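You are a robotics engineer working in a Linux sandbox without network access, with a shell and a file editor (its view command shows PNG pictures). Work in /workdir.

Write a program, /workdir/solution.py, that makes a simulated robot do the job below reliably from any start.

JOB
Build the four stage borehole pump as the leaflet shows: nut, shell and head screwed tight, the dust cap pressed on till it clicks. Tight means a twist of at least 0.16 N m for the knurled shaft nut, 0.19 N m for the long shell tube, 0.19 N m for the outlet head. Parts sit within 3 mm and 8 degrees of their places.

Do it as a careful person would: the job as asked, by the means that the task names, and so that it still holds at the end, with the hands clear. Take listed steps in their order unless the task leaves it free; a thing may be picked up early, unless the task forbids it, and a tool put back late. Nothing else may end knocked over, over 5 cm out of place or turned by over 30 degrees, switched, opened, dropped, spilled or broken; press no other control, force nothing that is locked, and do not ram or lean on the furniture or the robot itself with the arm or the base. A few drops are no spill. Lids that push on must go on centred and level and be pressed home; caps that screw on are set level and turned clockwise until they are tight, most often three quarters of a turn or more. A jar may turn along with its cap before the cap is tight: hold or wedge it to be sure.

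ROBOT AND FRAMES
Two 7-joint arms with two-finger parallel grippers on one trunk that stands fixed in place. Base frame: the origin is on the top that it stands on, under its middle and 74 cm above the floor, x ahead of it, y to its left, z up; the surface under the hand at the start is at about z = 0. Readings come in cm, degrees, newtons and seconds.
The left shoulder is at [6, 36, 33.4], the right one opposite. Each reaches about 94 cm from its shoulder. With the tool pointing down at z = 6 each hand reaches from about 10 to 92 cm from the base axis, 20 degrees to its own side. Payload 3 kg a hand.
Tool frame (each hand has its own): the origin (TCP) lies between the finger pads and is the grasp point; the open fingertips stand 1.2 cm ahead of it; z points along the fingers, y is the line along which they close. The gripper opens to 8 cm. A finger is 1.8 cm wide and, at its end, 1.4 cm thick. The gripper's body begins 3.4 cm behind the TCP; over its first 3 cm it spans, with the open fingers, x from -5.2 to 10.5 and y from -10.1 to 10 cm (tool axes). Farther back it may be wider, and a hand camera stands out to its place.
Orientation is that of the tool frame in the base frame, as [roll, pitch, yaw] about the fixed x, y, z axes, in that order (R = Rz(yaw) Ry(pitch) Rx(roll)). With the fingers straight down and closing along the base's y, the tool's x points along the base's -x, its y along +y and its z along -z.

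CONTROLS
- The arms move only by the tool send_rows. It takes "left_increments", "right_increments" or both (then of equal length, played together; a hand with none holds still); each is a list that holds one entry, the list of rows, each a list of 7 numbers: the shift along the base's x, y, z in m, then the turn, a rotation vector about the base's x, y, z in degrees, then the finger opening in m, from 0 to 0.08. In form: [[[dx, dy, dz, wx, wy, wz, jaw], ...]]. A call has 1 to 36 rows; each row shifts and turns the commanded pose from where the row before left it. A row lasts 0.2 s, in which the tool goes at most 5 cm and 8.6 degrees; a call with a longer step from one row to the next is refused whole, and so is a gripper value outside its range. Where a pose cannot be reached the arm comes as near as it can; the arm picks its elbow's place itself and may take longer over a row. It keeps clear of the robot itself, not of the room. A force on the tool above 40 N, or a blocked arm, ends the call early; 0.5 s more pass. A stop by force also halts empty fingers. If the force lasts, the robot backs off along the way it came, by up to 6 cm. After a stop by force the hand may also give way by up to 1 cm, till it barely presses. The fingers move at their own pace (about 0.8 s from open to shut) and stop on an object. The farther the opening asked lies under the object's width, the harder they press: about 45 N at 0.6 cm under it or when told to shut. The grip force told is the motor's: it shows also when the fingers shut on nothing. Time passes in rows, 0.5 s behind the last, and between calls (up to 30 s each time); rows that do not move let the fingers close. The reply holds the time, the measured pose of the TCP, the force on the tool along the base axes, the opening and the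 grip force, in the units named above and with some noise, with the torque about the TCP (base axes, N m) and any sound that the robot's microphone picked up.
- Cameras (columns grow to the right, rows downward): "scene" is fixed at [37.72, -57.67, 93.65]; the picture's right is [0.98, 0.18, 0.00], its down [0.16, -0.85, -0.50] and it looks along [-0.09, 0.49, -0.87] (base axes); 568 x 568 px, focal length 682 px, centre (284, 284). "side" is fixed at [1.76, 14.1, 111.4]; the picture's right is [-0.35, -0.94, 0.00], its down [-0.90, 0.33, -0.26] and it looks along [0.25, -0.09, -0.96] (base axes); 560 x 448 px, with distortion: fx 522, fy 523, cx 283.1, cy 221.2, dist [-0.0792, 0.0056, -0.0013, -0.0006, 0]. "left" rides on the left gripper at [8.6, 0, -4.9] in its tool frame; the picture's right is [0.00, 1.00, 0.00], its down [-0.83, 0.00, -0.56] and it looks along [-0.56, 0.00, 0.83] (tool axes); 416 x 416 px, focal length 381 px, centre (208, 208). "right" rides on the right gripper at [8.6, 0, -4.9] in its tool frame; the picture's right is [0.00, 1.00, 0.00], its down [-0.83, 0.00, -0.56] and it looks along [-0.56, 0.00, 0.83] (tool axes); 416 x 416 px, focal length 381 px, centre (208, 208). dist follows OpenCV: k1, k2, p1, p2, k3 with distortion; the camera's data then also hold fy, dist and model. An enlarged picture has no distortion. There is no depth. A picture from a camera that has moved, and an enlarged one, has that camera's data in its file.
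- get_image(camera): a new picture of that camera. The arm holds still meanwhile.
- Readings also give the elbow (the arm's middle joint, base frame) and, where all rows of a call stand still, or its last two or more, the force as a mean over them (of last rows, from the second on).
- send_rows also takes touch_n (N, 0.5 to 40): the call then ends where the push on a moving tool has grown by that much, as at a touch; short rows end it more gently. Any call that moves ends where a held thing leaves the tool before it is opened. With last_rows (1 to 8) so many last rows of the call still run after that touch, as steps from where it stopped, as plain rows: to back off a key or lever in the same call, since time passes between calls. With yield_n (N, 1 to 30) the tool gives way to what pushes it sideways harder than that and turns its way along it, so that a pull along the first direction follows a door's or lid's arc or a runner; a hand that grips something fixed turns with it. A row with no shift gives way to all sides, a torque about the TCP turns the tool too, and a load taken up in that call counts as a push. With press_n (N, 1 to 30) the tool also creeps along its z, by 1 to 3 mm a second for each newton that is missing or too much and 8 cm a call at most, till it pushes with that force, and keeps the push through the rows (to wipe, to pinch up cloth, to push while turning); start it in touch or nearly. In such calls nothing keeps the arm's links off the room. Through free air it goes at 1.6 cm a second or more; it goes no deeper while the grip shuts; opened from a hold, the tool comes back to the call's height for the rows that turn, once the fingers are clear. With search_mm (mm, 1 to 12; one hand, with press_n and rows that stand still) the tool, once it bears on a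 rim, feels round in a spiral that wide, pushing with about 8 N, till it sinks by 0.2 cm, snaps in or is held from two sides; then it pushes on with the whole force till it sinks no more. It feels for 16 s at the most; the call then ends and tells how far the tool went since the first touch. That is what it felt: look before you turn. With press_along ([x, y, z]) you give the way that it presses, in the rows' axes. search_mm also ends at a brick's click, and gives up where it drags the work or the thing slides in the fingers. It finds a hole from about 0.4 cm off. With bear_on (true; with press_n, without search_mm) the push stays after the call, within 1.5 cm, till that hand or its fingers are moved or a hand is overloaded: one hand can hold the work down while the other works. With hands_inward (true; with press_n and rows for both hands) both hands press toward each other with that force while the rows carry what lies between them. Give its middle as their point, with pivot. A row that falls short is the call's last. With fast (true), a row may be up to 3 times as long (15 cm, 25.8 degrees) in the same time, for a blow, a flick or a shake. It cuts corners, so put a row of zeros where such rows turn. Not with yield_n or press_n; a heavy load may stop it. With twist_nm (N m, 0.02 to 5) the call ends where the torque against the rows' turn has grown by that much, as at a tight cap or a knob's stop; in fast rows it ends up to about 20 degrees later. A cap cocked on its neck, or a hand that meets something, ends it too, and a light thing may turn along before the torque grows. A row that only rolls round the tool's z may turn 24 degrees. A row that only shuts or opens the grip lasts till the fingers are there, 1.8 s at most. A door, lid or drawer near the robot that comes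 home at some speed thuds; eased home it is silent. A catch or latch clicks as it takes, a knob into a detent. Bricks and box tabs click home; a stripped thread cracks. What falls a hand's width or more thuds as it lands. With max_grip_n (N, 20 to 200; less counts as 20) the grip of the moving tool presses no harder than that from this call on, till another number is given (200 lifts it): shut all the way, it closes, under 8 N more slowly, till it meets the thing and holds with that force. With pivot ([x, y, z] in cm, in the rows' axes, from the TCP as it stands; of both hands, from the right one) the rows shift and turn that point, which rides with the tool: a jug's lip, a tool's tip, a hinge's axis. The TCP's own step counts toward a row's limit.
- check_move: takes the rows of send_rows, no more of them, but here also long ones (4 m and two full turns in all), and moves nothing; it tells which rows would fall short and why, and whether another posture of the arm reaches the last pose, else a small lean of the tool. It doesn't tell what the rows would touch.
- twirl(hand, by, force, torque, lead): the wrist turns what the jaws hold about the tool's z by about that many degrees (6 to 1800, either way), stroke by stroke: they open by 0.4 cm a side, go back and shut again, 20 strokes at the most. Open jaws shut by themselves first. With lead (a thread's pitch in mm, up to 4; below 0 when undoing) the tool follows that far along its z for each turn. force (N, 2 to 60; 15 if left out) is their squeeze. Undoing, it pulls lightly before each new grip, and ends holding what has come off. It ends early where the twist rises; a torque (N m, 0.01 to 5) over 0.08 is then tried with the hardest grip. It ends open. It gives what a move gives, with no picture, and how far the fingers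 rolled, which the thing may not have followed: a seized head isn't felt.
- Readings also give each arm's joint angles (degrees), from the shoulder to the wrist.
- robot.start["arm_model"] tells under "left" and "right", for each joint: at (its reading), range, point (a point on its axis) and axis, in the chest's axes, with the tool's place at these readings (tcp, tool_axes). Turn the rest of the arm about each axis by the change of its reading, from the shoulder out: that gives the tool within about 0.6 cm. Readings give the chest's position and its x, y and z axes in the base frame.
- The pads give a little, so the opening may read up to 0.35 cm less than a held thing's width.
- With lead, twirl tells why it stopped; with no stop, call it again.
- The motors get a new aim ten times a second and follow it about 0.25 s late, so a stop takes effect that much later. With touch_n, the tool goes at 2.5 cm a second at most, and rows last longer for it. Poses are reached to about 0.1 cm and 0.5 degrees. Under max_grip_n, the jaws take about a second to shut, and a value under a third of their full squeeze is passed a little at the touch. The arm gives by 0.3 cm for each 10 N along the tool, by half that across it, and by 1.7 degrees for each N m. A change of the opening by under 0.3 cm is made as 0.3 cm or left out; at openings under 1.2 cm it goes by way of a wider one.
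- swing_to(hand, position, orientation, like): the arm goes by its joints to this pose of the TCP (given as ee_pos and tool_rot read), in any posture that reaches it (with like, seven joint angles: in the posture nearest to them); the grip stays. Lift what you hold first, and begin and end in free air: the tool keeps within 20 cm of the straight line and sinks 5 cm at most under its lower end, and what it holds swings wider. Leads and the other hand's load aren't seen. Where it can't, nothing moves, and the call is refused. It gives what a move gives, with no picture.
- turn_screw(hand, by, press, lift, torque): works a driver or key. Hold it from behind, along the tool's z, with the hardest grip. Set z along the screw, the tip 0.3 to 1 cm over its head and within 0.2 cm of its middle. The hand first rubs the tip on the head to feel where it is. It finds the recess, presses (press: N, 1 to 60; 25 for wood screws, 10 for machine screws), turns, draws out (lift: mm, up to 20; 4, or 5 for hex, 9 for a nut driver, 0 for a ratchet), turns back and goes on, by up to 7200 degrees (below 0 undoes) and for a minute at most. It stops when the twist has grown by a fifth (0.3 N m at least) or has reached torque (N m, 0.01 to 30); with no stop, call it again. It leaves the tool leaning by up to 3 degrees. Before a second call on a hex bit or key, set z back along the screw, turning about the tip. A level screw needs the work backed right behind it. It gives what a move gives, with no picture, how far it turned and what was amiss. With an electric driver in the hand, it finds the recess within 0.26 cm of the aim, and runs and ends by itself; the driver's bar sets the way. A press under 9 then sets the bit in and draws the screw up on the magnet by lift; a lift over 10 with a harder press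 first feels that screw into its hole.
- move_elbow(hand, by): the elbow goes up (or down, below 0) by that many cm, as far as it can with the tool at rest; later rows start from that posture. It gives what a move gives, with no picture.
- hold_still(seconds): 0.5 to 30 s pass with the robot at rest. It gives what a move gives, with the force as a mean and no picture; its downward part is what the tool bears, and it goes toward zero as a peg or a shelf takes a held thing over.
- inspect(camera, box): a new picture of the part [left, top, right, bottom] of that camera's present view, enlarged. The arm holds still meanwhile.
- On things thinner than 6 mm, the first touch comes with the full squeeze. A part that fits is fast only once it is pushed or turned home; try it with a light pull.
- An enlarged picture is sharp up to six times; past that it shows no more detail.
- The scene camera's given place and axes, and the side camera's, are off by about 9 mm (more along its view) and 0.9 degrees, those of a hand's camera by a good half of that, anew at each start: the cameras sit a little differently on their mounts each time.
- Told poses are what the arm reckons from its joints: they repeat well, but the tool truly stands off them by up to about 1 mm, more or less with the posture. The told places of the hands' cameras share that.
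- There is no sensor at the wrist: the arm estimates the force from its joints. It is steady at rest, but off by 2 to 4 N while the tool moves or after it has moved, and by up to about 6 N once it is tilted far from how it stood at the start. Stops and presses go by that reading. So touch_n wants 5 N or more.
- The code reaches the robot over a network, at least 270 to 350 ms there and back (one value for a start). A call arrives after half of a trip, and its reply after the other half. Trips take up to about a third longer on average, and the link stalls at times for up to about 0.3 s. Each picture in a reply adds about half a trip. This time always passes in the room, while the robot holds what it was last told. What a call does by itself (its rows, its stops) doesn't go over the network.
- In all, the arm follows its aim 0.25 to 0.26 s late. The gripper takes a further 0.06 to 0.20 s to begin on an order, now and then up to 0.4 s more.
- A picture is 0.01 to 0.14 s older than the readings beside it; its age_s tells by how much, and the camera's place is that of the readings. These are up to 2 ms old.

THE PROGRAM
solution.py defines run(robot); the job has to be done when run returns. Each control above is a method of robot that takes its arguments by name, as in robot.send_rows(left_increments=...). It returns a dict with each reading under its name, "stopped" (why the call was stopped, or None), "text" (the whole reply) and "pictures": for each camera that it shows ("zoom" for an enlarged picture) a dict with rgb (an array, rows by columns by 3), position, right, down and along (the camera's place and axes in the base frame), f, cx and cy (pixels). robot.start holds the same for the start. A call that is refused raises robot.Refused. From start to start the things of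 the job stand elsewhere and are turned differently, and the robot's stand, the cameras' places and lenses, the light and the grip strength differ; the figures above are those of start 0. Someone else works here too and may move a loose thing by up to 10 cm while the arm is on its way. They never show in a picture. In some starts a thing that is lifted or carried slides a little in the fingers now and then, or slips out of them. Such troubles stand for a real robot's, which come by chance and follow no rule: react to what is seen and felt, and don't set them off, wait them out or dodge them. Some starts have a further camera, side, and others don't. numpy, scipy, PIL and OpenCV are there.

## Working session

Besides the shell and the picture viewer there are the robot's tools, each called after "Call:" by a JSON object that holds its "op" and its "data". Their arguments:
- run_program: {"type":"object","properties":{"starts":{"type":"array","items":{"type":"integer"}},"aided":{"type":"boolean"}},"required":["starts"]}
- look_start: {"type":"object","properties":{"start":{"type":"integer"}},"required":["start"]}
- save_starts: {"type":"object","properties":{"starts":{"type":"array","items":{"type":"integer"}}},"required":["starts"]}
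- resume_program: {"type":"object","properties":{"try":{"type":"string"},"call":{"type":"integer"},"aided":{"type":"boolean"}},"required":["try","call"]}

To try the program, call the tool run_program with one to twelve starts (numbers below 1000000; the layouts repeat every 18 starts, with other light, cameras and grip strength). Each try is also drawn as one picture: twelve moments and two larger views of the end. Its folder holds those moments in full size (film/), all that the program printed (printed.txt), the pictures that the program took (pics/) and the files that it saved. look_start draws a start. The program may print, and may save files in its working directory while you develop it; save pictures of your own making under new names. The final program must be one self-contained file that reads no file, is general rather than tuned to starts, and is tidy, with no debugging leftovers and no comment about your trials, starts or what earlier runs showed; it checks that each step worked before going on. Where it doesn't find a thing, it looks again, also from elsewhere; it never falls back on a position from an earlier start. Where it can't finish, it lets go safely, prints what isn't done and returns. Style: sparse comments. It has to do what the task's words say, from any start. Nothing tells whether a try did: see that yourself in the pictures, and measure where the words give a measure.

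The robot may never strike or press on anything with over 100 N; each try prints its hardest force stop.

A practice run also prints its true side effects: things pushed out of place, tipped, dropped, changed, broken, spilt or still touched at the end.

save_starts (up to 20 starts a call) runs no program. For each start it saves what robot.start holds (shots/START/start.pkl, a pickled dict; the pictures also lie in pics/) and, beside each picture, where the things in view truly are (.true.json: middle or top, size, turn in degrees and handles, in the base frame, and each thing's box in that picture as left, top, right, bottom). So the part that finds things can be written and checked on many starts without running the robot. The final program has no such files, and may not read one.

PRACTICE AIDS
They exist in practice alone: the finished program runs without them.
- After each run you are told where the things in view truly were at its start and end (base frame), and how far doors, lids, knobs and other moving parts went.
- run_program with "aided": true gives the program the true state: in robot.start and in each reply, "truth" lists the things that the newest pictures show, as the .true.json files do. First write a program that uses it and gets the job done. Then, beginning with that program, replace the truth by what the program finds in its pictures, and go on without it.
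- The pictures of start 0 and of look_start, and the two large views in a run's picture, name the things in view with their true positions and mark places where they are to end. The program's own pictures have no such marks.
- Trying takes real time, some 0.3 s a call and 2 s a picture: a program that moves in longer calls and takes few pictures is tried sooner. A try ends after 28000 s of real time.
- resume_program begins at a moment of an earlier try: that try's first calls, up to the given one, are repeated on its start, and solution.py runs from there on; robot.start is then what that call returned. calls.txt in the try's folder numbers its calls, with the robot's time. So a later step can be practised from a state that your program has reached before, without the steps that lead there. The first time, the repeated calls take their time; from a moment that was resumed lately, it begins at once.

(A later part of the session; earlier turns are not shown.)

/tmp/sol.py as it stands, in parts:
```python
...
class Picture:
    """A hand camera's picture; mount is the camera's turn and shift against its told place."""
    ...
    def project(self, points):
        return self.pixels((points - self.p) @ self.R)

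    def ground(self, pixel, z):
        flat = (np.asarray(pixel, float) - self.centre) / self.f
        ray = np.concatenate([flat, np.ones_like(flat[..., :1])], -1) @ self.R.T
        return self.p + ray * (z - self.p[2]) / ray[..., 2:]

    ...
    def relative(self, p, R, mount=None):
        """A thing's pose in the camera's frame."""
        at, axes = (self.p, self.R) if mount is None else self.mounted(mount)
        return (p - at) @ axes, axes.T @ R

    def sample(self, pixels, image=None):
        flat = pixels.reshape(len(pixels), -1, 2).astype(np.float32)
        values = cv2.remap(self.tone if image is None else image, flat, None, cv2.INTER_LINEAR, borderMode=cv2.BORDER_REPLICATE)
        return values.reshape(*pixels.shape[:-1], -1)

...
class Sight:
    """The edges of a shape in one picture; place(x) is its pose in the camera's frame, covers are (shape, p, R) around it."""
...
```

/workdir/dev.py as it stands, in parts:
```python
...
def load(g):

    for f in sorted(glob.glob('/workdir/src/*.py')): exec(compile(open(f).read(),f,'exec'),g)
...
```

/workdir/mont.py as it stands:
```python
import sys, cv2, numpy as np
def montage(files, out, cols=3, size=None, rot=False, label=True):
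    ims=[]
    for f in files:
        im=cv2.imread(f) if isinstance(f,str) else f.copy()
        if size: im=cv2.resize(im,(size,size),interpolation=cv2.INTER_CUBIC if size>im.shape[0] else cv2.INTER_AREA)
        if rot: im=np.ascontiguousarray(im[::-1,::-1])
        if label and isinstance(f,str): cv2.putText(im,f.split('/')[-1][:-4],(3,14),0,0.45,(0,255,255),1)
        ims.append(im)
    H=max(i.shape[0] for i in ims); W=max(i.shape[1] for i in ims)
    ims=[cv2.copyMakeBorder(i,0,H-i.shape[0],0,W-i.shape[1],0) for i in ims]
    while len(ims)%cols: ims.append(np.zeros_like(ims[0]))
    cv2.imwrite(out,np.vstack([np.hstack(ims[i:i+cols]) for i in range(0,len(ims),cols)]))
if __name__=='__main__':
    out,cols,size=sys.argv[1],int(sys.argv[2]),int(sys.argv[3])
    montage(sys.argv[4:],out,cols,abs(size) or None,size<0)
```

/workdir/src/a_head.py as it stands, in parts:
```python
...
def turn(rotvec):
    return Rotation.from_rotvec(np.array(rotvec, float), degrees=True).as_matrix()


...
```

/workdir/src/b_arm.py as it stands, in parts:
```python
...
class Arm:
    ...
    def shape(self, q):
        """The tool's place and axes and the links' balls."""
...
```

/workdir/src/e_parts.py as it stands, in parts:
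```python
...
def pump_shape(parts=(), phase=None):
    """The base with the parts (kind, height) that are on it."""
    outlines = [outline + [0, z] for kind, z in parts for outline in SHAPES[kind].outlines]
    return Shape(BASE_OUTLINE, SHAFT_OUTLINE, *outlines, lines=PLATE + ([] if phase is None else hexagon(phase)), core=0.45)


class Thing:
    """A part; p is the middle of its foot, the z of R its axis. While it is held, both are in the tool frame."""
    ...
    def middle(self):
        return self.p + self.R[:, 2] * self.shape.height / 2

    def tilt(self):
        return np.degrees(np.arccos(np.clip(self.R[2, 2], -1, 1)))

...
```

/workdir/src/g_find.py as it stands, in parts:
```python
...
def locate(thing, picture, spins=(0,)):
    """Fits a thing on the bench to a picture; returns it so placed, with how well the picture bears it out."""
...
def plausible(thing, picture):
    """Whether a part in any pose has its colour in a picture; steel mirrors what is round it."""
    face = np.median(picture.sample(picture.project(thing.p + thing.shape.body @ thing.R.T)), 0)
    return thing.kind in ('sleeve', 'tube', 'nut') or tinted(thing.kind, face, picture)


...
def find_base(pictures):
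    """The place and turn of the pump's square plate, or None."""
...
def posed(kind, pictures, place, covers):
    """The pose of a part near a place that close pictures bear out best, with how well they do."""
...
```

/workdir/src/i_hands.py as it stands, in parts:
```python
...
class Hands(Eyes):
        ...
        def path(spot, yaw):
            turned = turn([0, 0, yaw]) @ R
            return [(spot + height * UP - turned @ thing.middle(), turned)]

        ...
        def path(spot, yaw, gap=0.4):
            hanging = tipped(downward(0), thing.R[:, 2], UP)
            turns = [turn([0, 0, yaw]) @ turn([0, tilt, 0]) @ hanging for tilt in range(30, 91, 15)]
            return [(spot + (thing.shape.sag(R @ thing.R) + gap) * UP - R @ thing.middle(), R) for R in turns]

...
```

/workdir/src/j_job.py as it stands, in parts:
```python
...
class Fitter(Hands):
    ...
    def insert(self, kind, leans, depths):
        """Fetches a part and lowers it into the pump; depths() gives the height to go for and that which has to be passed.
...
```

```bash
cd /workdir; grep -v 'head pan' runs/064_start243/my/log.txt | grep -n -B12 -A14 'no clear way for the right arm' | cut -c1-200 | grep -v 'hold_still' | sed -n 1,40p; grep -E 'calibrated|phase' runs/064_start24[38]/my/log.txt | cut -c1-200; grep -h calibrated runs/061_start*/my/log.txt | cut -c1-200
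```

```text
141-  [114] inspect right 
142-   poses [(-2.7, 0.14, 19), (-2.9, 0.13, 17), (-3.5, 0.07, 89), (-3.6, 0.1, 3), (-3.9, 0.15, 16), (-4.8, 0.07, 26), (-6.6, 0.28, 89)]
143-studied tube [11.57  5.31  7.3 ] tilt 19 to -38 low 0.08 0.14 [True, True]
144-  [115] 307.8 send_rows r n5 d[-2.2, -11.76, 8.03] w[-0.1, 0.1, -0.0] j8.0  -> [12.48, -2.01, 32.25] [180.0, -2.1, 49.9] F[0.1, 0.0, -0.3] Tz0.06 w8.01 0.1
145-  [116] 314.4 swing_to r dq 5  -> [-5.96, -30.32, 37.05] [-165.7, -2.4, -131.5] F[-0.5, 0.9, -0.8] Tz-0.01 w8.01 0.1
146-  [117] 316.9 swing_to r dq 3  -> [-12.66, -13.05, 24.16] [-180.0, -2.1, -160.1] F[0.0, -1.1, -0.1] Tz0.02 w8.01 0.1
148-  [119] inspect right 
149-!! Trouble the right camera has no view of [ -5. -10.   3.]
150-   poses [(-0.1, 0.33, 87), (-3.6, 0.05, 5), (-3.8, 0.16, 20), (-3.8, 0.16, 20), (-7.3, 0.23, 99)]
151-studied tube [ -6.67 -12.78   2.96] tilt 87 to -91 low -0.12 0.33 [True]
152:!! Trouble no clear way for the right arm
153:!! Trouble no clear way for the right arm
154:!! Trouble no clear way for the right arm
155:!! Trouble no clear way for the right arm
156:!! Trouble no clear way for the right arm
157:!! Trouble no clear way for the right arm
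158:!! Trouble no clear way for the right arm
159:!! Trouble no clear way for the right arm
160-  [120] 351.5 swing_to r dq 4  -> [-8.56, -32.07, 49.41] [-169.3, -23.4, -143.9] F[-0.1, 0.6, -1.6] Tz0.06 w8.01 0.1
161-  [121] 354.4 swing_to r dq 1  -> [28.54, -9.23, 46.55] [-173.1, -27.1, -139.0] F[-0.8, -1.9, -1.3] Tz0.04 w8.01 0.0
162-  [122] 355.8 swing_to r dq 3  -> [26.91, 0.59, 37.35] [-179.7, -29.3, -150.0] F[-1.0, -1.3, -2.0] Tz0.11 w8.01 0.1
164-  [124] get_image right 
165-strays tube [(np.float32(0.37), [35.5, -8.2, 2.7], 90), (np.float32(0.3), [29.4, 4.0, 2.7], 90), (np.float32(0.27), [41.4, -8.2, 2.7], 90), (np.float32(0.26), [2.5, 10.7, 2.7], 90)]
166-  [125] 371.0 swing_to r dq 2  -> [25.27, -3.21, 24.18] [179.9, -2.1, -120.1] F[1.4, -0.4, 0.0] Tz0.23 w8.01 0.0
168-  [127] inspect right 
169-  [128] 375.9 swing_to r dq 0  -> [34.7, -2.31, 24.22] [180.0, -2.4, -50.0] F[-1.0, 0.9, -0.2] Tz0.05 w8.01 0.0
171-  [130] inspect right 
172-   poses [(-3.1, 0.11, 17), (-3.5, 0.15, 91), (-3.6, 0.08, 88), (-3.6, 0.08, 92), (-3.6, 0.15, 89), (-4.3, 0.09, 93), (-4.4, 0.06, 4)]
173-studied tube [31.83  2.92  7.29] tilt 17 to 23 low 0.07 0.11 [True, True]
runs/064_start243/my/log.txt:phase 0 [0.58 0.57 0.55 0.51 0.47 0.45 0.43 0.41 0.41 0.4  0.4  0.39 0.39 0.4  0.4  0.43 0.45 0.5  0.54 0.57]
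runs/064_start243/my/log.txt:calibrated left [38.5   4.03  0.01  0.21 -0.31  0.09 -0.83 -0.1  -0.08 -0.59] 0.6029881244404823
runs/064_start243/my/log.txt:phase 0 [1.13 1.1  1.05 0.97 0.91 0.86 0.81 0.77 0.77 0.77 0.77 0.77 0.77 0.78 0.8  0.85 0.89 0.97 1.05 1.12]
runs/064_start243/my/log.txt:calibrated right [38.59  3.92 -0.    0.17  0.    0.2   0.24  0.2  -0.02 -0.22] 0.5881939604485018
runs/064_start248/my/log.txt:phase 0 [0.41 0.4  0.4  0.38 0.35 0.32 0.31 0.31 0.29 0.29 0.29 0.29 0.29 0.28 0.29 0.31 0.33 0.33 0.37 0.4 ]
runs/064_start248/my/log.txt:calibrated left [38.52 -6.    0.   -0.11  0.54 -0.74  0.57 -0.12 -0.34  0.04] 0.5178982343156038
runs/064_start248/my/log.txt:phase 3 [0.88 0.89 0.86 0.82 0.76 0.68 0.66 0.64 0.61 0.59 0.58 0.57 0.56 0.57 0.59 0.63 0.69 0.73 0.81 0.86]
runs/064_start248/my/log.txt:calibrated right [38.6  -5.99 -0.01 -0.    0.14 -0.05  0.07  0.1   0.69  0.6 ] 0.5271327101566007
calibrated left [38.44 -1.01  0.01  0.27 -0.24  0.07 -0.19  0.47  0.28  0.71] 0.605841631717091
calibrated right [38.38 -1.03 -0.01  0.14 -0.04  0.36 -0.48  0.46  0.13 -0.51] 0.5662906113954933
calibrated left [38.5   8.95  0.   -0.03  0.52 -0.23 -0.62 -0.14 -0.54 -0.6 ] 0.5954315325844177
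calibrated right [38.48  8.95 -0.   -0.24  0.06 -0.11 -0.18 -0.32  0.03 -0.59] 0.5674201006344651
calibrated left [38.45  4.02 -0.    0.13  0.11 -0.06 -0.25 -0.67  0.7  -0.44] 0.6352647756194012
calibrated right [38.57  4.05 -0.   -0.04  0.34  0.12  0.01 -0.06 -0.24 -0.92] 0.646063820255882
calibrated left [38.49 -6.01  0.    0.25  0.12  0.01 -0.1  -0.79  0.29 -0.61] 0.6483098758570002
calibrated right [38.45 -5.94 -0.01  0.27 -0.19 -0.03  0.15 -0.43  0.04  0.08] 0.5833720058829504
calibrated left [38.52 -6.02  0.01  0.29 -0.45 -0.14 -0.13 -0.24  0.06  0.08] 0.6161064241777792
calibrated right [38.55 -6.11 -0.01  0.32 -0.17  0.08  0.26  0.22  0.21  0.77] 0.6307963825067732
calibrated left [38.45 14.01 -0.   -0.09 -0.16  0.22 -0.07  0.24 -0.07 -0.56] 0.5709959334760571
calibrated right [38.5  14.13 -0.   -0.08 -0.14  0.21  0.31 -0.1   0.11  0.44] 0.6136971475613985
```

```bash
cd /workdir/runs/062_start248/pics; ls | grep png | sort -n | awk -F_ '$1>235 && $1<330' | tr '\n' ' '; F=$(ls | grep png | sort -n | awk -F_ '$1>265 && $1<320' | head -9); python3 /workdir/mont.py /tmp/m.png 3 400 $F; cd /workdir; sed -n 150,278p src/i_hands.py
```

```text
242_right.png 251_zoom.png 254_zoom.png 260_zoom.png 271_left.png 280_zoom.png 283_zoom.png 288_zoom.png 292_zoom.png 295_zoom.png 298_left.png 301_zoom.png 305_zoom.png 309_zoom.png 313_zoom.png 319_right.png 322_right.png 325_zoom.png 
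    def way_to_drag(self, thing):
        """A hand, its posture above a part, its pose on it and a shift towards the open bench, or None."""
        start = thing.middle() * [1, 1, 0] + max(thing.posts()[0][3] - 1.2, thing.floor + 0.5) * UP

        def merit(shift):
            balls = np.array([[*(start + t * shift)[:2], 3, thing.shape.radius] for t in np.linspace(0, 1, 7)])
            gaps = np.minimum.reduce([self.room.fixed_gaps(balls), self.room.stand_gaps(balls), self.room.loose_gaps(balls, thing) + 2])
            return min(gaps[-1], 7) + 4 * min(gaps.min() - min(gaps[0], 0), 0) - np.linalg.norm(start + shift - [34, 0, 0]) / 10

        shifts = [shift for length in (8, 4) for shift in sorted((length * heading(a) for a in range(0, 360, 20)), key=merit)[:-6:-1]]
        spots = [0 * UP] + [0.7 * thing.shape.radius * heading(a) for a in range(0, 360, 60)]
        for spot, roll, lean, yaw in itertools.product(spots, (0, 20, -20), (0, 20, -12, -20, 35, -28, 45), range(0, 360, 15)):
            R = downward(yaw, lean) @ turn([roll, 0, 0])
            p = start + spot - R @ [-0.7 * np.clip(lean / 40, -1, 1), 0, 1.2]
            if self.room.hand_gap(placed(hand_balls(0), p, R), thing) < 0.2:
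                continue
            for hand in (hand for hand in HANDS if not self.has_failed(thing, hand, yaw, lean)):
                for q in self.postures(hand, p, R, 0.2, skip=thing, opening=0, alone=True)[0][:1]:
                    above = self.approach(hand, q, thing, 0)
                    for shift in shifts if above is not None else ():
                        way = self.arms[hand].follow(q, p + shift, R)
                        if way is not None and self.gaps(hand, way, thing, 0, True)[0].min() > 0.1:
                            self.failed.append((thing.middle(), hand, yaw, lean))
                            return hand, above, p, R, shift
        return None

    def drag(self, thing):
        """Draws a part out of its place with the closed fingertips on its top."""
        way = self.way_to_drag(thing)
        if way is None:
            if not self.failed:
                raise Trouble(f'no way to take the {thing.kind}')
            self.failed = []
            return self.look_again(thing)
        hand, above, p, R, shift = way
        print('== drag', thing.kind, shift.round(1), hand, rotvec(R).round())  # dev
        self.use(hand)
        self.grip(hand, 0)
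        self.travel(hand, above)
        if not self.line(hand, p + 2 * UP, R, 1.0, touch_n=9):
            self.line(hand, p * [1, 1, 0] + (thing.floor + 1.7) * UP, R, 0.2, touch_n=6)
            before = self.aim[hand][0]
            self.rows(hand, [np.zeros(6)] * 3 + [np.r_[shift / 30, 0, 0, 0]] * 30, press_n=7, press_along=[0, 0, -1], touch_n=16)
            thing.p = thing.p + (self.aim[hand][0] - before) * [1, 1, 0]
        self.line(hand, self.aim[hand][0] + 5 * UP, step=1.0)
        self.look_again(thing)

    def blockers(self, wanted):
        """The fewest neighbours that have to go for one of the parts to be taken; none if that would not help."""
        things = self.room.things

        def apart(thing):
            return min(np.linalg.norm(thing.middle() - other.middle()) for other in wanted)

        def helps(gone):
            self.room.things = [thing for thing in things if thing not in gone]
            choice = self.choose(wanted, STEEP)
            self.room.things = things
            return choice is not None

        near = sorted((thing for thing in things if thing not in wanted and apart(thing) < 24), key=apart)
        gone = [thing for thing in near if self.choose([thing], STEEP)]
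        if not helps(gone):
            return []
        for thing in gone[::-1]:
            if helps([other for other in gone if other is not thing]):
                gone.remove(thing)
        return gone

    def make_room(self, wanted):
        """Puts a neighbour aside that is in the way of the hand, or else draws the part out of its place."""
        choice = self.choose(self.blockers(wanted), STEEP)
        print('== aside')  # dev
        if choice is None:
            self.drag(wanted[0])
        elif self.take(*choice):
            self.set_down(avoid=[thing.p for thing in wanted])

    def fetch(self, kind, leans):
        """Takes an upright part at one of the leans; one that lies, or stands badly, is first stood elsewhere."""
        for _ in range(24):
            wanted = [thing for thing in self.room.things if thing.kind == kind]
            if not wanted:
                self.search(kind)
                continue
            choice = self.choose(wanted, {lean: cost + REGRASP for lean, cost in STEEP.items()} | leans)
            if not choice:
                self.make_room(wanted)
                continue
            thing, grasp = choice
            final = thing.upright() and grasp.lean in leans
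            if self.take(thing, grasp):
                if final:
                    return
                self.set_down(leans=leans)
        raise Trouble(f'could not take a {kind}')

    def in_hand(self, picture):
        """Refines how the held part sits between the fingers; tells whether that is known and near to what it was."""
        thing, (p, R) = self.held, picture.tool
        neck = np.clip(([0, 0, 0.5] - thing.p) @ thing.R[:, 2], 0, thing.shape.height)

        def seat(x):
            Q = turn([x[3], x[4], 0]) @ thing.R @ turn([0, 0, x[5]])
            return thing.p + neck * (thing.R - Q)[:, 2] + x[:3], Q

        def loosely(tilts):
            fits = [fit([edges], [0, 0, 0, 0, tilt, 0], [0.5, 0.05, 0.5, 1, 8, 8], reaches) for tilt in tilts]
            return max(fits, key=lambda result: result[1])

        edges = sight(picture, thing.shape, lambda x: (p + R @ seat(x)[0], R @ seat(x)[1]))
        reaches = (0.3, 0.2, 0.15, 0.1, 0.06, 0.04, 0.025, 0.02)
        x, support = fit([edges], np.zeros(6), [0.2, 0.05, 0.1, 0.4, 0.6, 8], reaches[2:])
        slid, better = loosely(np.linspace(-18, 18, 5 + 2 * int(neck / 4)))
        if thing.kind == 'tube' and max(support, better) < 0.35:
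            slid, better = loosely(np.arange(-90, 91, 5))
        print('   tight', x.round(2), round(support, 2), 'loose', slid.round(2), round(better, 2))  # dev
        if better > support + 0.06:
            x, support = slid, better
        print('in hand', thing.kind, x.round(2), round(support, 2))  # dev
        if support > 0.35:
            thing.p, thing.R = seat(x)
            self.load[self.hand] = thing.balls()
        return support > 0.35 and np.linalg.norm(x[:3]) < 0.7 and abs(x[4]) < 7

    def pose_for(self, foot, yaw):
        """The tool pose near a yaw that has the held part upright with its foot at a place."""
        thing = self.held
```

View /tmp/m.png

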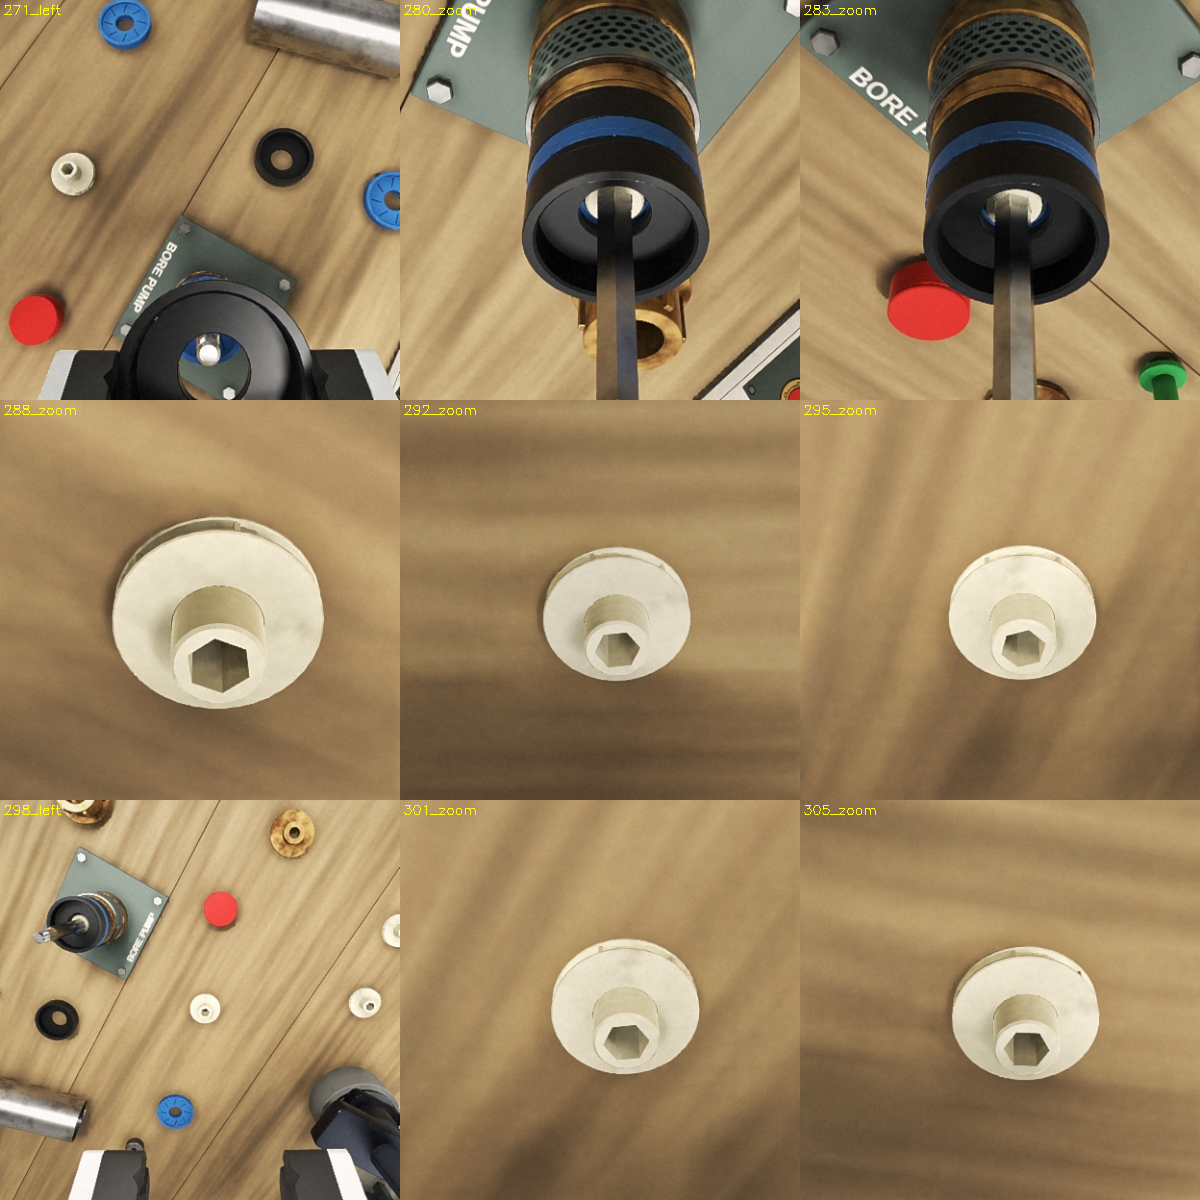

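```bash
cd /workdir; cat > /tmp/cal.py <<'E'
import sys; sys.path.insert(0,'/workdir')
import dev; dev.load(globals()); import pickle,glob,time
np.set_printoptions(precision=2,suppress=True,linewidth=170)
def calpics(run):
    out={'left':[],'right':[]}
    for f in sorted(glob.glob(f'/workdir/runs/{run}/my/00*.pkl'))[:22]:
        d=pickle.load(open(f,'rb'))
        if d['pic']['f']>420 and len(out[d['cam']])<4 and d['tag']=='':
            out[d['cam']].append(Picture(d['pic'],np.zeros(6),d['r'][d['cam']+'_grip_width']))
    return out
def sights(pictures,shape):
    return [Sight(p,shape,lambda x,p=p:p.relative(x[:3],turn([0,0,x[3]]),x[4:])) for p in pictures]
leeway=np.array([1,1,0.01,2,1,1,1,0.5,0.5,0.5])
if __name__=='__main__':
  for run in sys.argv[1:]:
    L=[l for l in open(f'/workdir/runs/{run}/my/log.txt') if l.startswith('calibrated')]
    P=calpics(run)
    for l in L[:2]:
        h=l.split()[1]; x0=np.array(l[l.index('[')+1:l.index(']')].split(),float); print(run,l.strip()[:110],len(P[h]))
        guess=np.r_[x0[:2],0,0,np.zeros(6)]; rng=np.random.default_rng(0); res=[]
        for i in range(8):
            t0=time.time()
            g=x0+(rng.normal(0,1,10)*leeway*[.1,.1,0,.1,.5,.5,.5,.8,.8,.8] if i else 0)
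            x,s=fit(sights(P[h],pump_shape((),0)),g,leeway,(0.25,0.15,0.1,0.06,0.04,0.03),guess); res.append((s,x))
        for s,x in sorted(res,key=lambda r:-r[0])[:4]: print('    ',round(s,3),x)
E
python3 /tmp/cal.py 064_start248 064_start243; sed -n 1,104p src/e_parts.py | grep -n -A22 'def pump_shape'
```

```text
064_start248 calibrated left [38.52 -6.    0.   -0.11  0.54 -0.74  0.57 -0.12 -0.34  0.04] 0.5178982343156038 1
     0.673 [38.79 -6.1  -0.    0.5   0.59 -0.6   0.04 -0.04 -0.05 -0.1 ]
     0.673 [38.79 -6.1  -0.    0.5   0.59 -0.6   0.04 -0.04 -0.05 -0.1 ]
     0.672 [38.79 -6.1  -0.    0.5   0.59 -0.6   0.04 -0.04 -0.05 -0.09]
     0.672 [38.79 -6.1  -0.    0.5   0.59 -0.6   0.04 -0.04 -0.05 -0.09]
064_start248 calibrated right [38.6  -5.99 -0.01 -0.    0.14 -0.05  0.07  0.1   0.69  0.6 ] 0.5271327101566007 1
     0.52 [38.21 -6.38  0.    0.14  0.1  -0.    0.05  0.01  0.1   0.22]
     0.519 [38.19 -6.38  0.    0.13  0.12  0.01  0.05  0.01  0.11  0.23]
     0.465 [38.36 -5.9   0.    0.14 -0.64  0.47  0.14 -0.05 -0.01  0.29]
     0.413 [38.52 -6.77  0.    0.24  0.12 -0.89 -0.12  0.14  0.13  0.09]
064_start243 calibrated left [38.5   4.03  0.01  0.21 -0.31  0.09 -0.83 -0.1  -0.08 -0.59] 0.6029881244404823 1
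     0.665 [38.66  3.88 -0.   -0.52 -0.37 -0.04 -0.14 -0.    0.1  -0.96]
     0.664 [38.66  3.88 -0.   -0.52 -0.37 -0.04 -0.14 -0.    0.1  -0.97]
     0.664 [38.66  3.88 -0.   -0.51 -0.37 -0.04 -0.14 -0.    0.1  -0.96]
     0.663 [38.66  3.88 -0.   -0.51 -0.37 -0.04 -0.14 -0.    0.1  -0.96]
064_start243 calibrated right [38.59  3.92 -0.    0.17  0.    0.2   0.24  0.2  -0.02 -0.22] 0.5881939604485018 4
     0.559 [38.56  3.94  0.    0.13  0.19  0.21  0.28  0.2   0.07 -0.23]
     0.558 [38.56  3.94  0.    0.13  0.21  0.21  0.28  0.21  0.09 -0.24]
     0.558 [38.56  3.94  0.    0.13  0.21  0.21  0.28  0.21  0.09 -0.24]
     0.558 [38.56  3.94  0.    0.13  0.22  0.21  0.28  0.21  0.1  -0.24]
49:def pump_shape(parts=(), phase=None):
50-    """The base with the parts (kind, height) that are on it."""
51-    outlines = [outline + [0, z] for kind, z in parts for outline in SHAPES[kind].outlines]
52-    return Shape(BASE_OUTLINE, SHAFT_OUTLINE, *outlines, lines=PLATE + ([] if phase is None else hexagon(phase)), core=0.45)
53-
54-
55-class Thing:
56-    """A part; p is the middle of its foot, the z of R its axis. While it is held, both are in the tool frame."""
57-
58-    def __init__(self, kind, p, R=np.eye(3)):
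59-        self.kind, self.shape, self.p, self.R = kind, SHAPES[kind], np.array(p, float), R
60-        self.either_way = kind in ('tube', 'sleeve', 'nut')
61-        self.studied, self.floor = False, 0.0
62-
63-    def middle(self):
64-        return self.p + self.R[:, 2] * self.shape.height / 2
65-
66-    def tilt(self):
67-        return np.degrees(np.arccos(np.clip(self.R[2, 2], -1, 1)))
68-
69-    def upright(self):
70-        return self.tilt() < 4
71-
```

```bash
cd /workdir; python3 - <<'E'
s=open('/tmp/cal.py').read()
a=s.index('def calpics'); b=s.index('def sights')
s=s[:a]+'''def calpics(run):
    out={'left':[],'right':[]}; done=0
    for l in open(f'/workdir/runs/{run}/my/log.txt'):
        if l.startswith('calibrated'):
            done+=1
            if done==2: break
        if '] inspect' in l:
            d=pickle.load(open(f'/workdir/runs/{run}/my/{int(l.split("]")[0].split("[")[1]):04d}.pkl','rb'))
            out[d['cam']].append(Picture(d['pic'],np.zeros(6),d['r'][d['cam']+'_grip_width']))
    return out
'''+s[b:]
open('/tmp/cal.py','w').write(s)
E
python3 /tmp/cal.py 064_start248 064_start243
```

```text
064_start248 calibrated left [38.52 -6.    0.   -0.11  0.54 -0.74  0.57 -0.12 -0.34  0.04] 0.5178982343156038 4
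     0.604 [38.45 -6.    0.01 -0.13  0.47 -0.7   0.66 -0.2  -0.46  0.33]
     0.603 [38.45 -6.    0.01 -0.14  0.49 -0.71  0.67 -0.2  -0.45  0.34]
     0.603 [38.45 -6.    0.01 -0.15  0.5  -0.71  0.67 -0.19 -0.45  0.34]
     0.594 [38.45 -6.    0.01 -0.11  0.78 -0.73  0.63 -0.19 -0.27  0.23]
064_start248 calibrated right [38.6  -5.99 -0.01 -0.    0.14 -0.05  0.07  0.1   0.69  0.6 ] 0.5271327101566007 4
     0.528 [38.6  -5.99 -0.01  0.09  0.14 -0.04  0.03  0.1   0.69  0.59]
     0.528 [38.6  -5.99 -0.01  0.09  0.14 -0.04  0.03  0.1   0.69  0.59]
     0.528 [38.6  -5.99 -0.01  0.09  0.14 -0.04  0.03  0.1   0.69  0.59]
     0.528 [38.6  -5.99 -0.01  0.09  0.14 -0.04  0.03  0.1   0.69  0.59]
064_start243 calibrated left [38.5   4.03  0.01  0.21 -0.31  0.09 -0.83 -0.1  -0.08 -0.59] 0.6029881244404823 4
     0.604 [38.5   4.03  0.01  0.21 -0.3   0.09 -0.83 -0.1  -0.08 -0.59]
     0.603 [38.5   4.03  0.01  0.21 -0.3   0.09 -0.83 -0.1  -0.08 -0.59]
     0.603 [38.5   4.03  0.01  0.21 -0.3   0.09 -0.83 -0.1  -0.08 -0.59]
     0.603 [38.5   4.03  0.01  0.21 -0.31  0.09 -0.84 -0.1  -0.08 -0.59]
064_start243 calibrated right [38.59  3.92 -0.    0.17  0.    0.2   0.24  0.2  -0.02 -0.22] 0.5881939604485018 4
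     0.589 [38.6   3.92 -0.    0.17  0.    0.2   0.24  0.2  -0.02 -0.22]
     0.588 [38.6   3.92 -0.    0.16  0.    0.2   0.24  0.2  -0.02 -0.22]
     0.588 [38.6   3.92 -0.    0.17  0.    0.2   0.24  0.2  -0.02 -0.22]
     0.588 [38.6   3.92 -0.    0.16  0.    0.2   0.24  0.2  -0.02 -0.22]
```

```bash
cd /workdir; cat > /tmp/cal2.py <<'E'
exec(open('/tmp/cal.py').read().split("if __name__")[0])
import json
from PIL import Image
def loadpic(f,width=8.0,mount=np.zeros(6)):
    d=json.load(open(f[:-4]+'.json')); d['rgb']=np.array(Image.open(f).convert('RGB')); return Picture(d,mount,width)
def runpics(run):
    return sorted(glob.glob(f'/workdir/runs/{run}/pics/*.png'),key=lambda f:int(f.split('/')[-1].split('_')[0]))
def calsets(run):
    z=[loadpic(f) for f in [f for f in runpics(run) if 'zoom' in f][:8]]
    return z[:4],z[4:]
def first(P,base):
    guess=np.r_[base[:2],0,0,np.zeros(6)]
    x,s=fit(sights(P,pump_shape()),guess,leeway,(0.7,0.5,0.35,0.25,0.15,0.1,0.06))
    return guess,x
if __name__=='__main__':
  for run in sys.argv[1:]:
    for P in calsets(run):
        c=P[0].ground(P[0].centre,9); base=np.array([38.5,[-6,-1,4,9,14][np.argmin(np.abs(np.array([-6,-1,4,9,14])-c[1]))],0])+np.random.default_rng(0).normal(0,0.2,3)
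        t0=time.process_time(); guess,x=first(P,base); S=sights(P,pump_shape((),0)); t1=time.process_time()
        x0,s0=fit(S,x,leeway,(0.06,0.04,0.03),guess)
        R=[fit(S,x+sg*0.4*np.eye(10)[i],leeway,(0.25,0.15,0.1,0.06,0.04,0.03),guess) for i in (7,8,9) for sg in (1,-1)]
        xb,sb=max(R,key=lambda r:r[1])
        print(run,round(s0,3),np.array([r[1] for r in R]),'gain',round(sb-s0,3),'move',(xb-x0)[[0,1,7,8,9]],f'{t1-t0:.1f}s {time.process_time()-t1:.1f}s',flush=True)
E
(python3 /tmp/cal2.py $(ls runs | grep -E '^062_' | head -6) > /tmp/c1.txt &  python3 /tmp/cal2.py $(ls runs | grep -E '^062_' | tail -6) > /tmp/c2.txt; wait); cat /tmp/c1.txt /tmp/c2.txt
```

```text
062_start242 0.622 [0.62 0.62 0.62 0.62 0.62 0.62] gain 0.0 move [ 0.  0. -0. -0. -0.] 2.0s 8.3s
062_start242 0.09 [0.09 0.1  0.09 0.09 0.09 0.09] gain 0.013 move [ 0.08 -0.25 -0.44  0.52  0.5 ] 1.3s 9.2s
062_start243 0.6 [0.6 0.6 0.6 0.6 0.6 0.6] gain 0.0 move [-0.  0. -0.  0. -0.] 1.4s 9.1s
062_start243 0.128 [0.13 0.13 0.12 0.13 0.13 0.13] gain 0.006 move [ 0.01 -0.04  0.15 -0.23  0.19] 1.3s 8.9s
062_start244 0.103 [0.11 0.1  0.11 0.1  0.1  0.11] gain 0.011 move [-0.2   0.11 -0.21 -0.   -0.1 ] 1.5s 6.6s
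062_start244 0.581 [0.58 0.58 0.58 0.58 0.58 0.58] gain 0.0 move [-0.  0. -0.  0.  0.] 1.2s 5.6s
062_start245 0.627 [0.63 0.63 0.62 0.63 0.63 0.63] gain 0.0 move [-0.  0. -0.  0.  0.] 1.3s 8.7s
062_start245 0.553 [0.55 0.55 0.55 0.55 0.55 0.55] gain 0.001 move [ 0. -0. -0. -0. -0.] 1.7s 9.6s
062_start246 0.598 [0.6  0.6  0.59 0.6  0.6  0.6 ] gain 0.001 move [ 0.  0. -0. -0. -0.] 1.6s 7.8s
062_start246 0.6 [0.6 0.6 0.6 0.6 0.6 0.6] gain -0.0 move [-0.  0. -0. -0. -0.] 1.4s 10.6s
062_start247 0.626 [0.63 0.63 0.62 0.63 0.63 0.63] gain 0.001 move [-0.  0.  0. -0. -0.] 1.6s 7.5s
062_start247 0.494 [0.49 0.49 0.5  0.49 0.49 0.49] gain 0.001 move [ 0.01 -0.01  0.    0.02 -0.01] 1.7s 9.7s
062_start248 0.605 [0.61 0.61 0.59 0.61 0.61 0.61] gain 0.001 move [ 0. -0.  0.  0.  0.] 1.8s 8.7s
062_start248 0.529 [0.53 0.53 0.53 0.53 0.53 0.53] gain 0.0 move [ 0. -0.  0.  0.  0.] 1.8s 9.1s
062_start249 0.599 [0.6  0.6  0.59 0.6  0.6  0.6 ] gain 0.001 move [ 0.  0.  0. -0. -0.] 1.8s 9.0s
062_start249 0.11 [0.13 0.12 0.14 0.11 0.12 0.12] gain 0.028 move [ 0.18 -0.41 -0.2   0.54  0.23] 1.6s 9.4s
062_start250 0.565 [0.56 0.56 0.56 0.56 0.56 0.56] gain -0.0 move [-0.  0. -0. -0. -0.] 1.5s 6.3s
062_start250 0.644 [0.64 0.64 0.64 0.64 0.64 0.64] gain 0.0 move [-0. -0. -0. -0. -0.] 1.7s 9.7s
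062_start251 0.622 [0.62 0.62 0.62 0.62 0.62 0.62] gain 0.001 move [ 0. -0. -0.  0.  0.] 1.6s 9.5s
062_start251 0.626 [0.63 0.63 0.62 0.63 0.63 0.63] gain 0.0 move [-0.  0. -0. -0. -0.] 1.6s 9.0s
062_start252 0.101 [0.13 0.1  0.1  0.11 0.11 0.1 ] gain 0.025 move [-0.12  0.09  0.71 -0.23 -0.01] 1.8s 9.9s
062_start252 0.598 [0.6 0.6 0.6 0.6 0.6 0.6] gain 0.001 move [-0.  0. -0. -0. -0.] 2.0s 8.7s
062_start253 0.621 [0.62 0.62 0.61 0.62 0.62 0.62] gain 0.0 move [ 0.  0. -0.  0.  0.] 1.7s 9.3s
062_start253 0.637 [0.64 0.64 0.64 0.64 0.64 0.64] gain 0.0 move [-0.  0. -0. -0.  0.] 1.4s 4.6s
```

```bash
cd /workdir; cat > /tmp/r248.py <<'E'
exec(open('/tmp/cal2.py').read().split("if __name__")[0])
run='062_start248'; d=f'/workdir/runs/{run}/pics/'
good=np.array([0.47,-0.7,0.66,-0.2,-0.46,0.33]); bad=np.array([0.54,-0.74,0.57,-0.12,-0.34,0.04])
guess=Thing('impeller',[22.9,-2,0])
for name,m in (('good',good),('bad',bad)):
    th,s=locate(guess,loadpic(d+'288_zoom.png',mount=m),(0,20,40)); print(name,'locate',th.p,round(s,2))
    for pair in (('292','295'),('301','305'),('309','313')):
        P=[loadpic(d+n+'_zoom.png',mount=m) for n in pair]
        place=P[0].ground(P[0].centre,0.9)
        th,s=posed('impeller',P,place,[]); print(name,pair,place,th.middle(),round(th.tilt()),round(s,2),[plausible(th,p) for p in P])
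        for p in P:
            face=np.median(p.sample(p.project(th.p+th.shape.body@th.R.T)),0); bench=np.median(p.tone[::4,::4],(0,1)); print('     ',face,bench,(face[::2]-face[1])/(face[1]+bench[1]))
E
python3 /tmp/r248.py; sed -n 60,149p src/i_hands.py
```

```text
    def best_grasp(self, thing, leans, limit=np.inf):
        """The handiest grasp under a limit of cost, or None."""
        best, opening = None, opening_for(thing.span())
        ways = [(extra, yaw, lean, 0) for lean, extra in leans.items() for yaw in range(0, 360, 10)]
        for extra, yaw, lean, roll in sorted(ways if thing.upright() else righting_grasps(thing)):
            p, R = grasp_pose(thing, yaw, lean, roll)
            if extra > limit or self.room.hand_gap(placed(hand_balls(opening), p, R), thing) < 0.25:
                continue
            for hand in HANDS:
                if self.has_failed(thing, hand, yaw, lean):
                    continue
                postures, costs = self.postures(hand, p, R, 0.25, skip=thing, opening=opening, alone=True)
                for q, cost in zip(postures[:6:2], costs[:6:2] + extra + 0.3 * (hand != self.hand)):
                    above = self.approach(hand, q, thing, opening) if cost < limit else None
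                    if above is not None:
                        best, limit = Grasp(cost, hand, yaw, lean, roll, above), cost
        return best

    def choose(self, things, leans):
        """The handiest of the things with its grasp, or None."""
        best = None
        for thing in things:
            grasp = self.best_grasp(thing, leans, best[1].cost if best else np.inf)
            best = (thing, grasp) if grasp else best
            if thing.either_way and not thing.upright():
                thing.swap_ends()
                grasp = self.best_grasp(thing, leans, best[1].cost if best else np.inf)
                best = (thing, grasp) if grasp else best
                if not grasp:
                    thing.swap_ends()
        return best

    def reachable(self, hand, *places):
        shifts = np.diff([self.aim[hand][0], *places], axis=0) / 100
        rows = [[*shift.tolist(), 0, 0, 0, min(self.jaw[hand], 8) / 100] for shift in shifts]
        return 'fall short' not in self.robot.check_move(**{hand + '_increments': [rows]})['text']

    def holds(self):
        return abs(self.width(self.hand) + 0.2 - self.span) < 0.5 and self.last[self.hand + '_finger_force'] > 8

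    def take(self, thing, grasp):
        """One try at a grasp; tells whether the thing is in hand."""
        _, hand, yaw, lean, roll, above = grasp
        print('==', thing.kind, thing.p.round(1), round(thing.tilt()), np.round(grasp[0], 2), hand, round(yaw), lean, roll, above.round())  # dev
        self.failed.append((thing.middle(), hand, yaw, lean))
        self.span = thing.span()
        try:
            self.use(hand)
            self.grip(hand, opening_for(self.span))
            self.travel(hand, above)
        except Trouble:
            print('amiss: no way')  # dev
            return False
        picture = self.snap(hand, thing.middle(), np.hypot(thing.shape.radius, thing.shape.height / 2) + 1.5)
        seen, support = locate(thing, picture, range(0, 60, 12) if thing.kind == 'impeller' and thing.upright() else [0])
        print('located', thing.kind, seen.middle().round(2), (seen.middle() - thing.middle()).round(2), round(support, 2))  # dev
        if support < (0.27 if thing.studied or thing.kind == 'tube' else 0.5):
            print(f'The {thing.kind} is not where it was seen.')
            self.look_again(thing)
            return False
        thing.p, thing.R = seen.p, seen.R
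        if 4 <= thing.tilt() <= 175:
            yaw += wrap(thing.bearing() - yaw, 180)
        p, R = grasp_pose(thing, yaw, lean, roll)
        hover, goal = self.aim[hand][0], p + picture.drift
        if not self.reachable(hand, goal + LIFT * UP, goal):
            print('amiss: barred')  # dev
            return False
        if self.line(hand, goal + LIFT * UP, R, 1.0, touch_n=9) or self.line(hand, goal, R, 0.5, touch_n=9):
            print(f'Something is in the way to the {thing.kind}.')
            self.line(hand, hover)
            return False
        self.trim(hand, goal, R)
        self.grip(hand, 0, max_grip_n=200)
        if self.holds():
            self.failed.pop()
            self.rows(hand, [np.r_[LIFT / 3 * UP, 0, 0, 0]] * 3)
        if self.holds():
            self.line(hand, hover, step=1.5)
        if not self.holds():
            print(f'The {thing.kind} did not stay in the fingers.')
            self.grip(hand, opening_for(self.span))
            self.line(hand, hover)
            self.look_again(thing)
            return False
        self.room.things.remove(thing)
        thing.p, thing.R = (thing.p - p) @ R, R.T @ thing.R
        self.held, self.load[hand] = thing, thing.balls()
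        return TrueTraceback (most recent call last):
  File "/tmp/r248.py", line 1, in <module>
    exec(open('/tmp/cal2.py').read().split("if __name__")[0])
    ~~~~^^^^^^^^^^^^^^^^^^^^^^^^^^^^^^^^^^^^^^^^^^^^^^^^^^^^^
  File "<string>", line 1
    exec(open('/tmp/cal.py').read().split("
                                          ^
SyntaxError: unterminated string literal (detected at line 1)
```

```bash
cd /workdir; python3 - <<'E'
a=open('/tmp/cal.py').read().split("if __name__")[0]; b=open('/tmp/cal2.py').read().split('\n',1)[1].split("if __name__")[0]
open('/tmp/cl.py','w').write(a+b)
s=open('/tmp/r248.py').read().split('\n',1)[1]; open('/tmp/r248.py','w').write("exec(open('/tmp/cl.py').read())\n"+s)
E
python3 /tmp/r248.py
```

```text
good locate [22.94 -1.96  0.06] 0.64
   poses [(7.1, 0.59, 0), (7.0, 0.59, 0), (7.0, 0.59, 0), (7.0, 0.59, 0), (-2.2, 0.76, 180), (-2.3, 0.76, 180), (-2.3, 0.76, 180)]
good ('292', '295') [23.7  -1.62  0.9 ] [22.94 -1.98  0.9 ] 0 0.59 [True, True]
      [238.12 230.85 208.01] [174.68 147.13 108.52] [ 0.02 -0.06]
      [256.33 246.11 221.46] [196.65 165.85 121.24] [ 0.02 -0.06]
   poses [(7.2, 0.6, 0), (7.1, 0.59, 0), (7.1, 0.59, 0), (7.1, 0.59, 0), (7.1, 0.59, 0), (5.7, 0.53, 1), (-0.7, 0.22, 104)]
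good ('301', '305') [23.71 -2.26  0.9 ] [22.92 -1.98  0.9 ] 0 0.6 [True, True]
      [246.5  237.67 212.13] [193.4  163.29 119.41] [ 0.02 -0.06]
      [242.89 233.3  208.2 ] [184.56 155.56 114.78] [ 0.02 -0.06]
   poses [(-0.8, 0.22, 97), (-0.8, 0.26, 117), (-3.6, 0.09, 36), (-3.7, 0.15, 144), (-3.7, 0.15, 144), (-4.3, 0.13, 120), (-5.1, 0.14, 174)]
good ('309', '313') [33.67 -5.06  0.9 ] [33.62 -4.58  1.79] 97 0.22 [False, False]
      [126.94 136.52 126.39] [158.37 152.77 118.03] [-0.03 -0.04]
      [106.19 114.63 106.6 ] [158.5  157.66 125.67] [-0.03 -0.03]
bad locate [22.94 -2.04  0.16] 0.46
   poses [(4.0, 0.47, 0), (3.8, 0.46, 0), (3.8, 0.46, 0), (3.8, 0.46, 0), (3.8, 0.46, 0), (3.6, 0.45, 0), (-2.1, 0.23, 107)]
bad ('292', '295') [23.59 -1.68  0.9 ] [22.91 -2.03  1.08] 0 0.47 [True, True]
      [237.51 229.22 207.45] [174.68 147.13 108.52] [ 0.02 -0.06]
      [256.6  247.1  222.15] [196.65 165.85 121.24] [ 0.02 -0.06]
   poses [(3.5, 0.44, 0), (3.4, 0.44, 1), (3.3, 0.43, 1), (3.3, 0.43, 1), (3.3, 0.43, 1), (-2.4, 0.24, 109), (-3.0, 0.22, 121)]
bad ('301', '305') [23.61 -2.2   0.9 ] [22.9  -2.03  1.07] 0 0.44 [True, True]
      [243.95 235.21 210.68] [193.4  163.29 119.41] [ 0.02 -0.06]
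      [239.31 230.52 203.67] [184.56 155.56 114.78] [ 0.02 -0.07]
   poses [(-1.3, 0.22, 96), (-1.3, 0.23, 117), (-1.4, 0.16, 154), (-2.6, 0.13, 158), (-2.8, 0.13, 147), (-2.8, 0.13, 147), (-4.3, 0.15, 158)]
bad ('309', '313') [33.75 -5.16  0.9 ] [33.72 -3.87  1.73] 96 0.22 [False, False]
      [117.93 126.4  117.11] [158.37 152.77 118.03] [-0.03 -0.03]
      [103.21 111.94 103.35] [158.5  157.66 125.67] [-0.03 -0.03]
```

```bash
cd /workdir; cat > /tmp/cal3.py <<'E'
exec(open('/tmp/cl.py').read())
def survey(run):
    fs=runpics(run); z=next(i for i,f in enumerate(fs) if 'zoom' in f)
    return [loadpic(f) for f in fs[:z] if not f.split('/')[-1].startswith('000')]
def original(run):
    base=find_base(survey(run)); yaw=base[3]; out=[]
    for P in calsets(run):
        guess=np.r_[base[:2],0,yaw,np.zeros(6)]
        x,s=fit(sights(P,pump_shape()),guess,leeway,(0.7,0.5,0.35,0.25,0.15,0.1,0.06)); S=sights(P,pump_shape((),0))
        x0,s0=fit(S,x,leeway,(0.06,0.04,0.03),guess); yaw=x0[3]; out.append((P,guess,x,x0,s0))
    return base,out
if __name__=='__main__':
  for run in sys.argv[1:]:
    base,out=original(run)
    for P,guess,x,x0,s0 in out:
        S=sights(P,pump_shape((),0))
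        R=[fit(S,x+sg*0.4*np.eye(10)[i],leeway,(0.25,0.15,0.1,0.06,0.04,0.03),guess) for i in (7,8,9) for sg in (1,-1)]
        R.append(fit(S,x,leeway,(0.25,0.15,0.1,0.06,0.04,0.03),guess))
        xb,sb=max(R,key=lambda r:r[1])
        print(run[-3:],round(s0,3),np.array([r[1] for r in R]),'gain',round(sb-s0,3),*([x0,xb] if sb-s0>0.01 else []),flush=True)
E
(python3 /tmp/cal3.py $(ls runs | grep -E '^0(62|58|59)_' | awk 'NR%2') > /tmp/c1.txt &  python3 /tmp/cal3.py $(ls runs | grep -E '^0(62|58|59)_' | awk 'NR%2==0') > /tmp/c2.txt; wait); cat /tmp/c1.txt /tmp/c2.txt | sort | awk '{print $1,$2}' | tr '\n' ';'; echo; cat /tmp/c1.txt /tmp/c2.txt | grep -vE 'gain -?0.00?[0-9]?$' | grep -v 'gain -\?0.0$'
```

```text
218 0.609;218 0.618;219 0.524;219 0.606;220 0.554;220 0.615;221 0.516;221 0.646;222 0.566;222 0.573;223 0.576;223 0.648;224 0.551;224 0.588;225 0.549;225 0.623;226 0.572;226 0.601;227 0.573;227 0.621;228 0.602;228 0.603;229 0.562;229 0.567;230 0.56;230 0.637;231 0.614;231 0.618;232 0.609;232 0.641;233 0.604;233 0.626;234 0.625;234 0.64;235 0.609;235 0.614;236 0.608;236 0.635;237 0.534;237 0.631;238 0.599;238 0.636;239 0.578;239 0.615;240 0.598;240 0.598;241 0.603;241 0.611;242 0.602;242 0.614;243 0.596;243 0.601;244 0.54;244 0.581;245 0.554;245 0.627;246 0.598;246 0.599;247 0.494;247 0.627;248 0.48;248 0.529;249 0.6;249 0.603;250 0.565;250 0.644;251 0.622;251 0.626;252 0.591;252 0.598;253 0.621;253 0.637;
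248 0.48 [0.57 0.61 0.59 0.61 0.61 0.6  0.61] gain 0.126 [38.6  -6.08 -0.   -0.4   0.37 -1.04  0.88  0.06 -0.38  0.06] [38.45 -6.    0.01 -0.03  0.55 -0.66  0.58 -0.22 -0.43  0.36]
```

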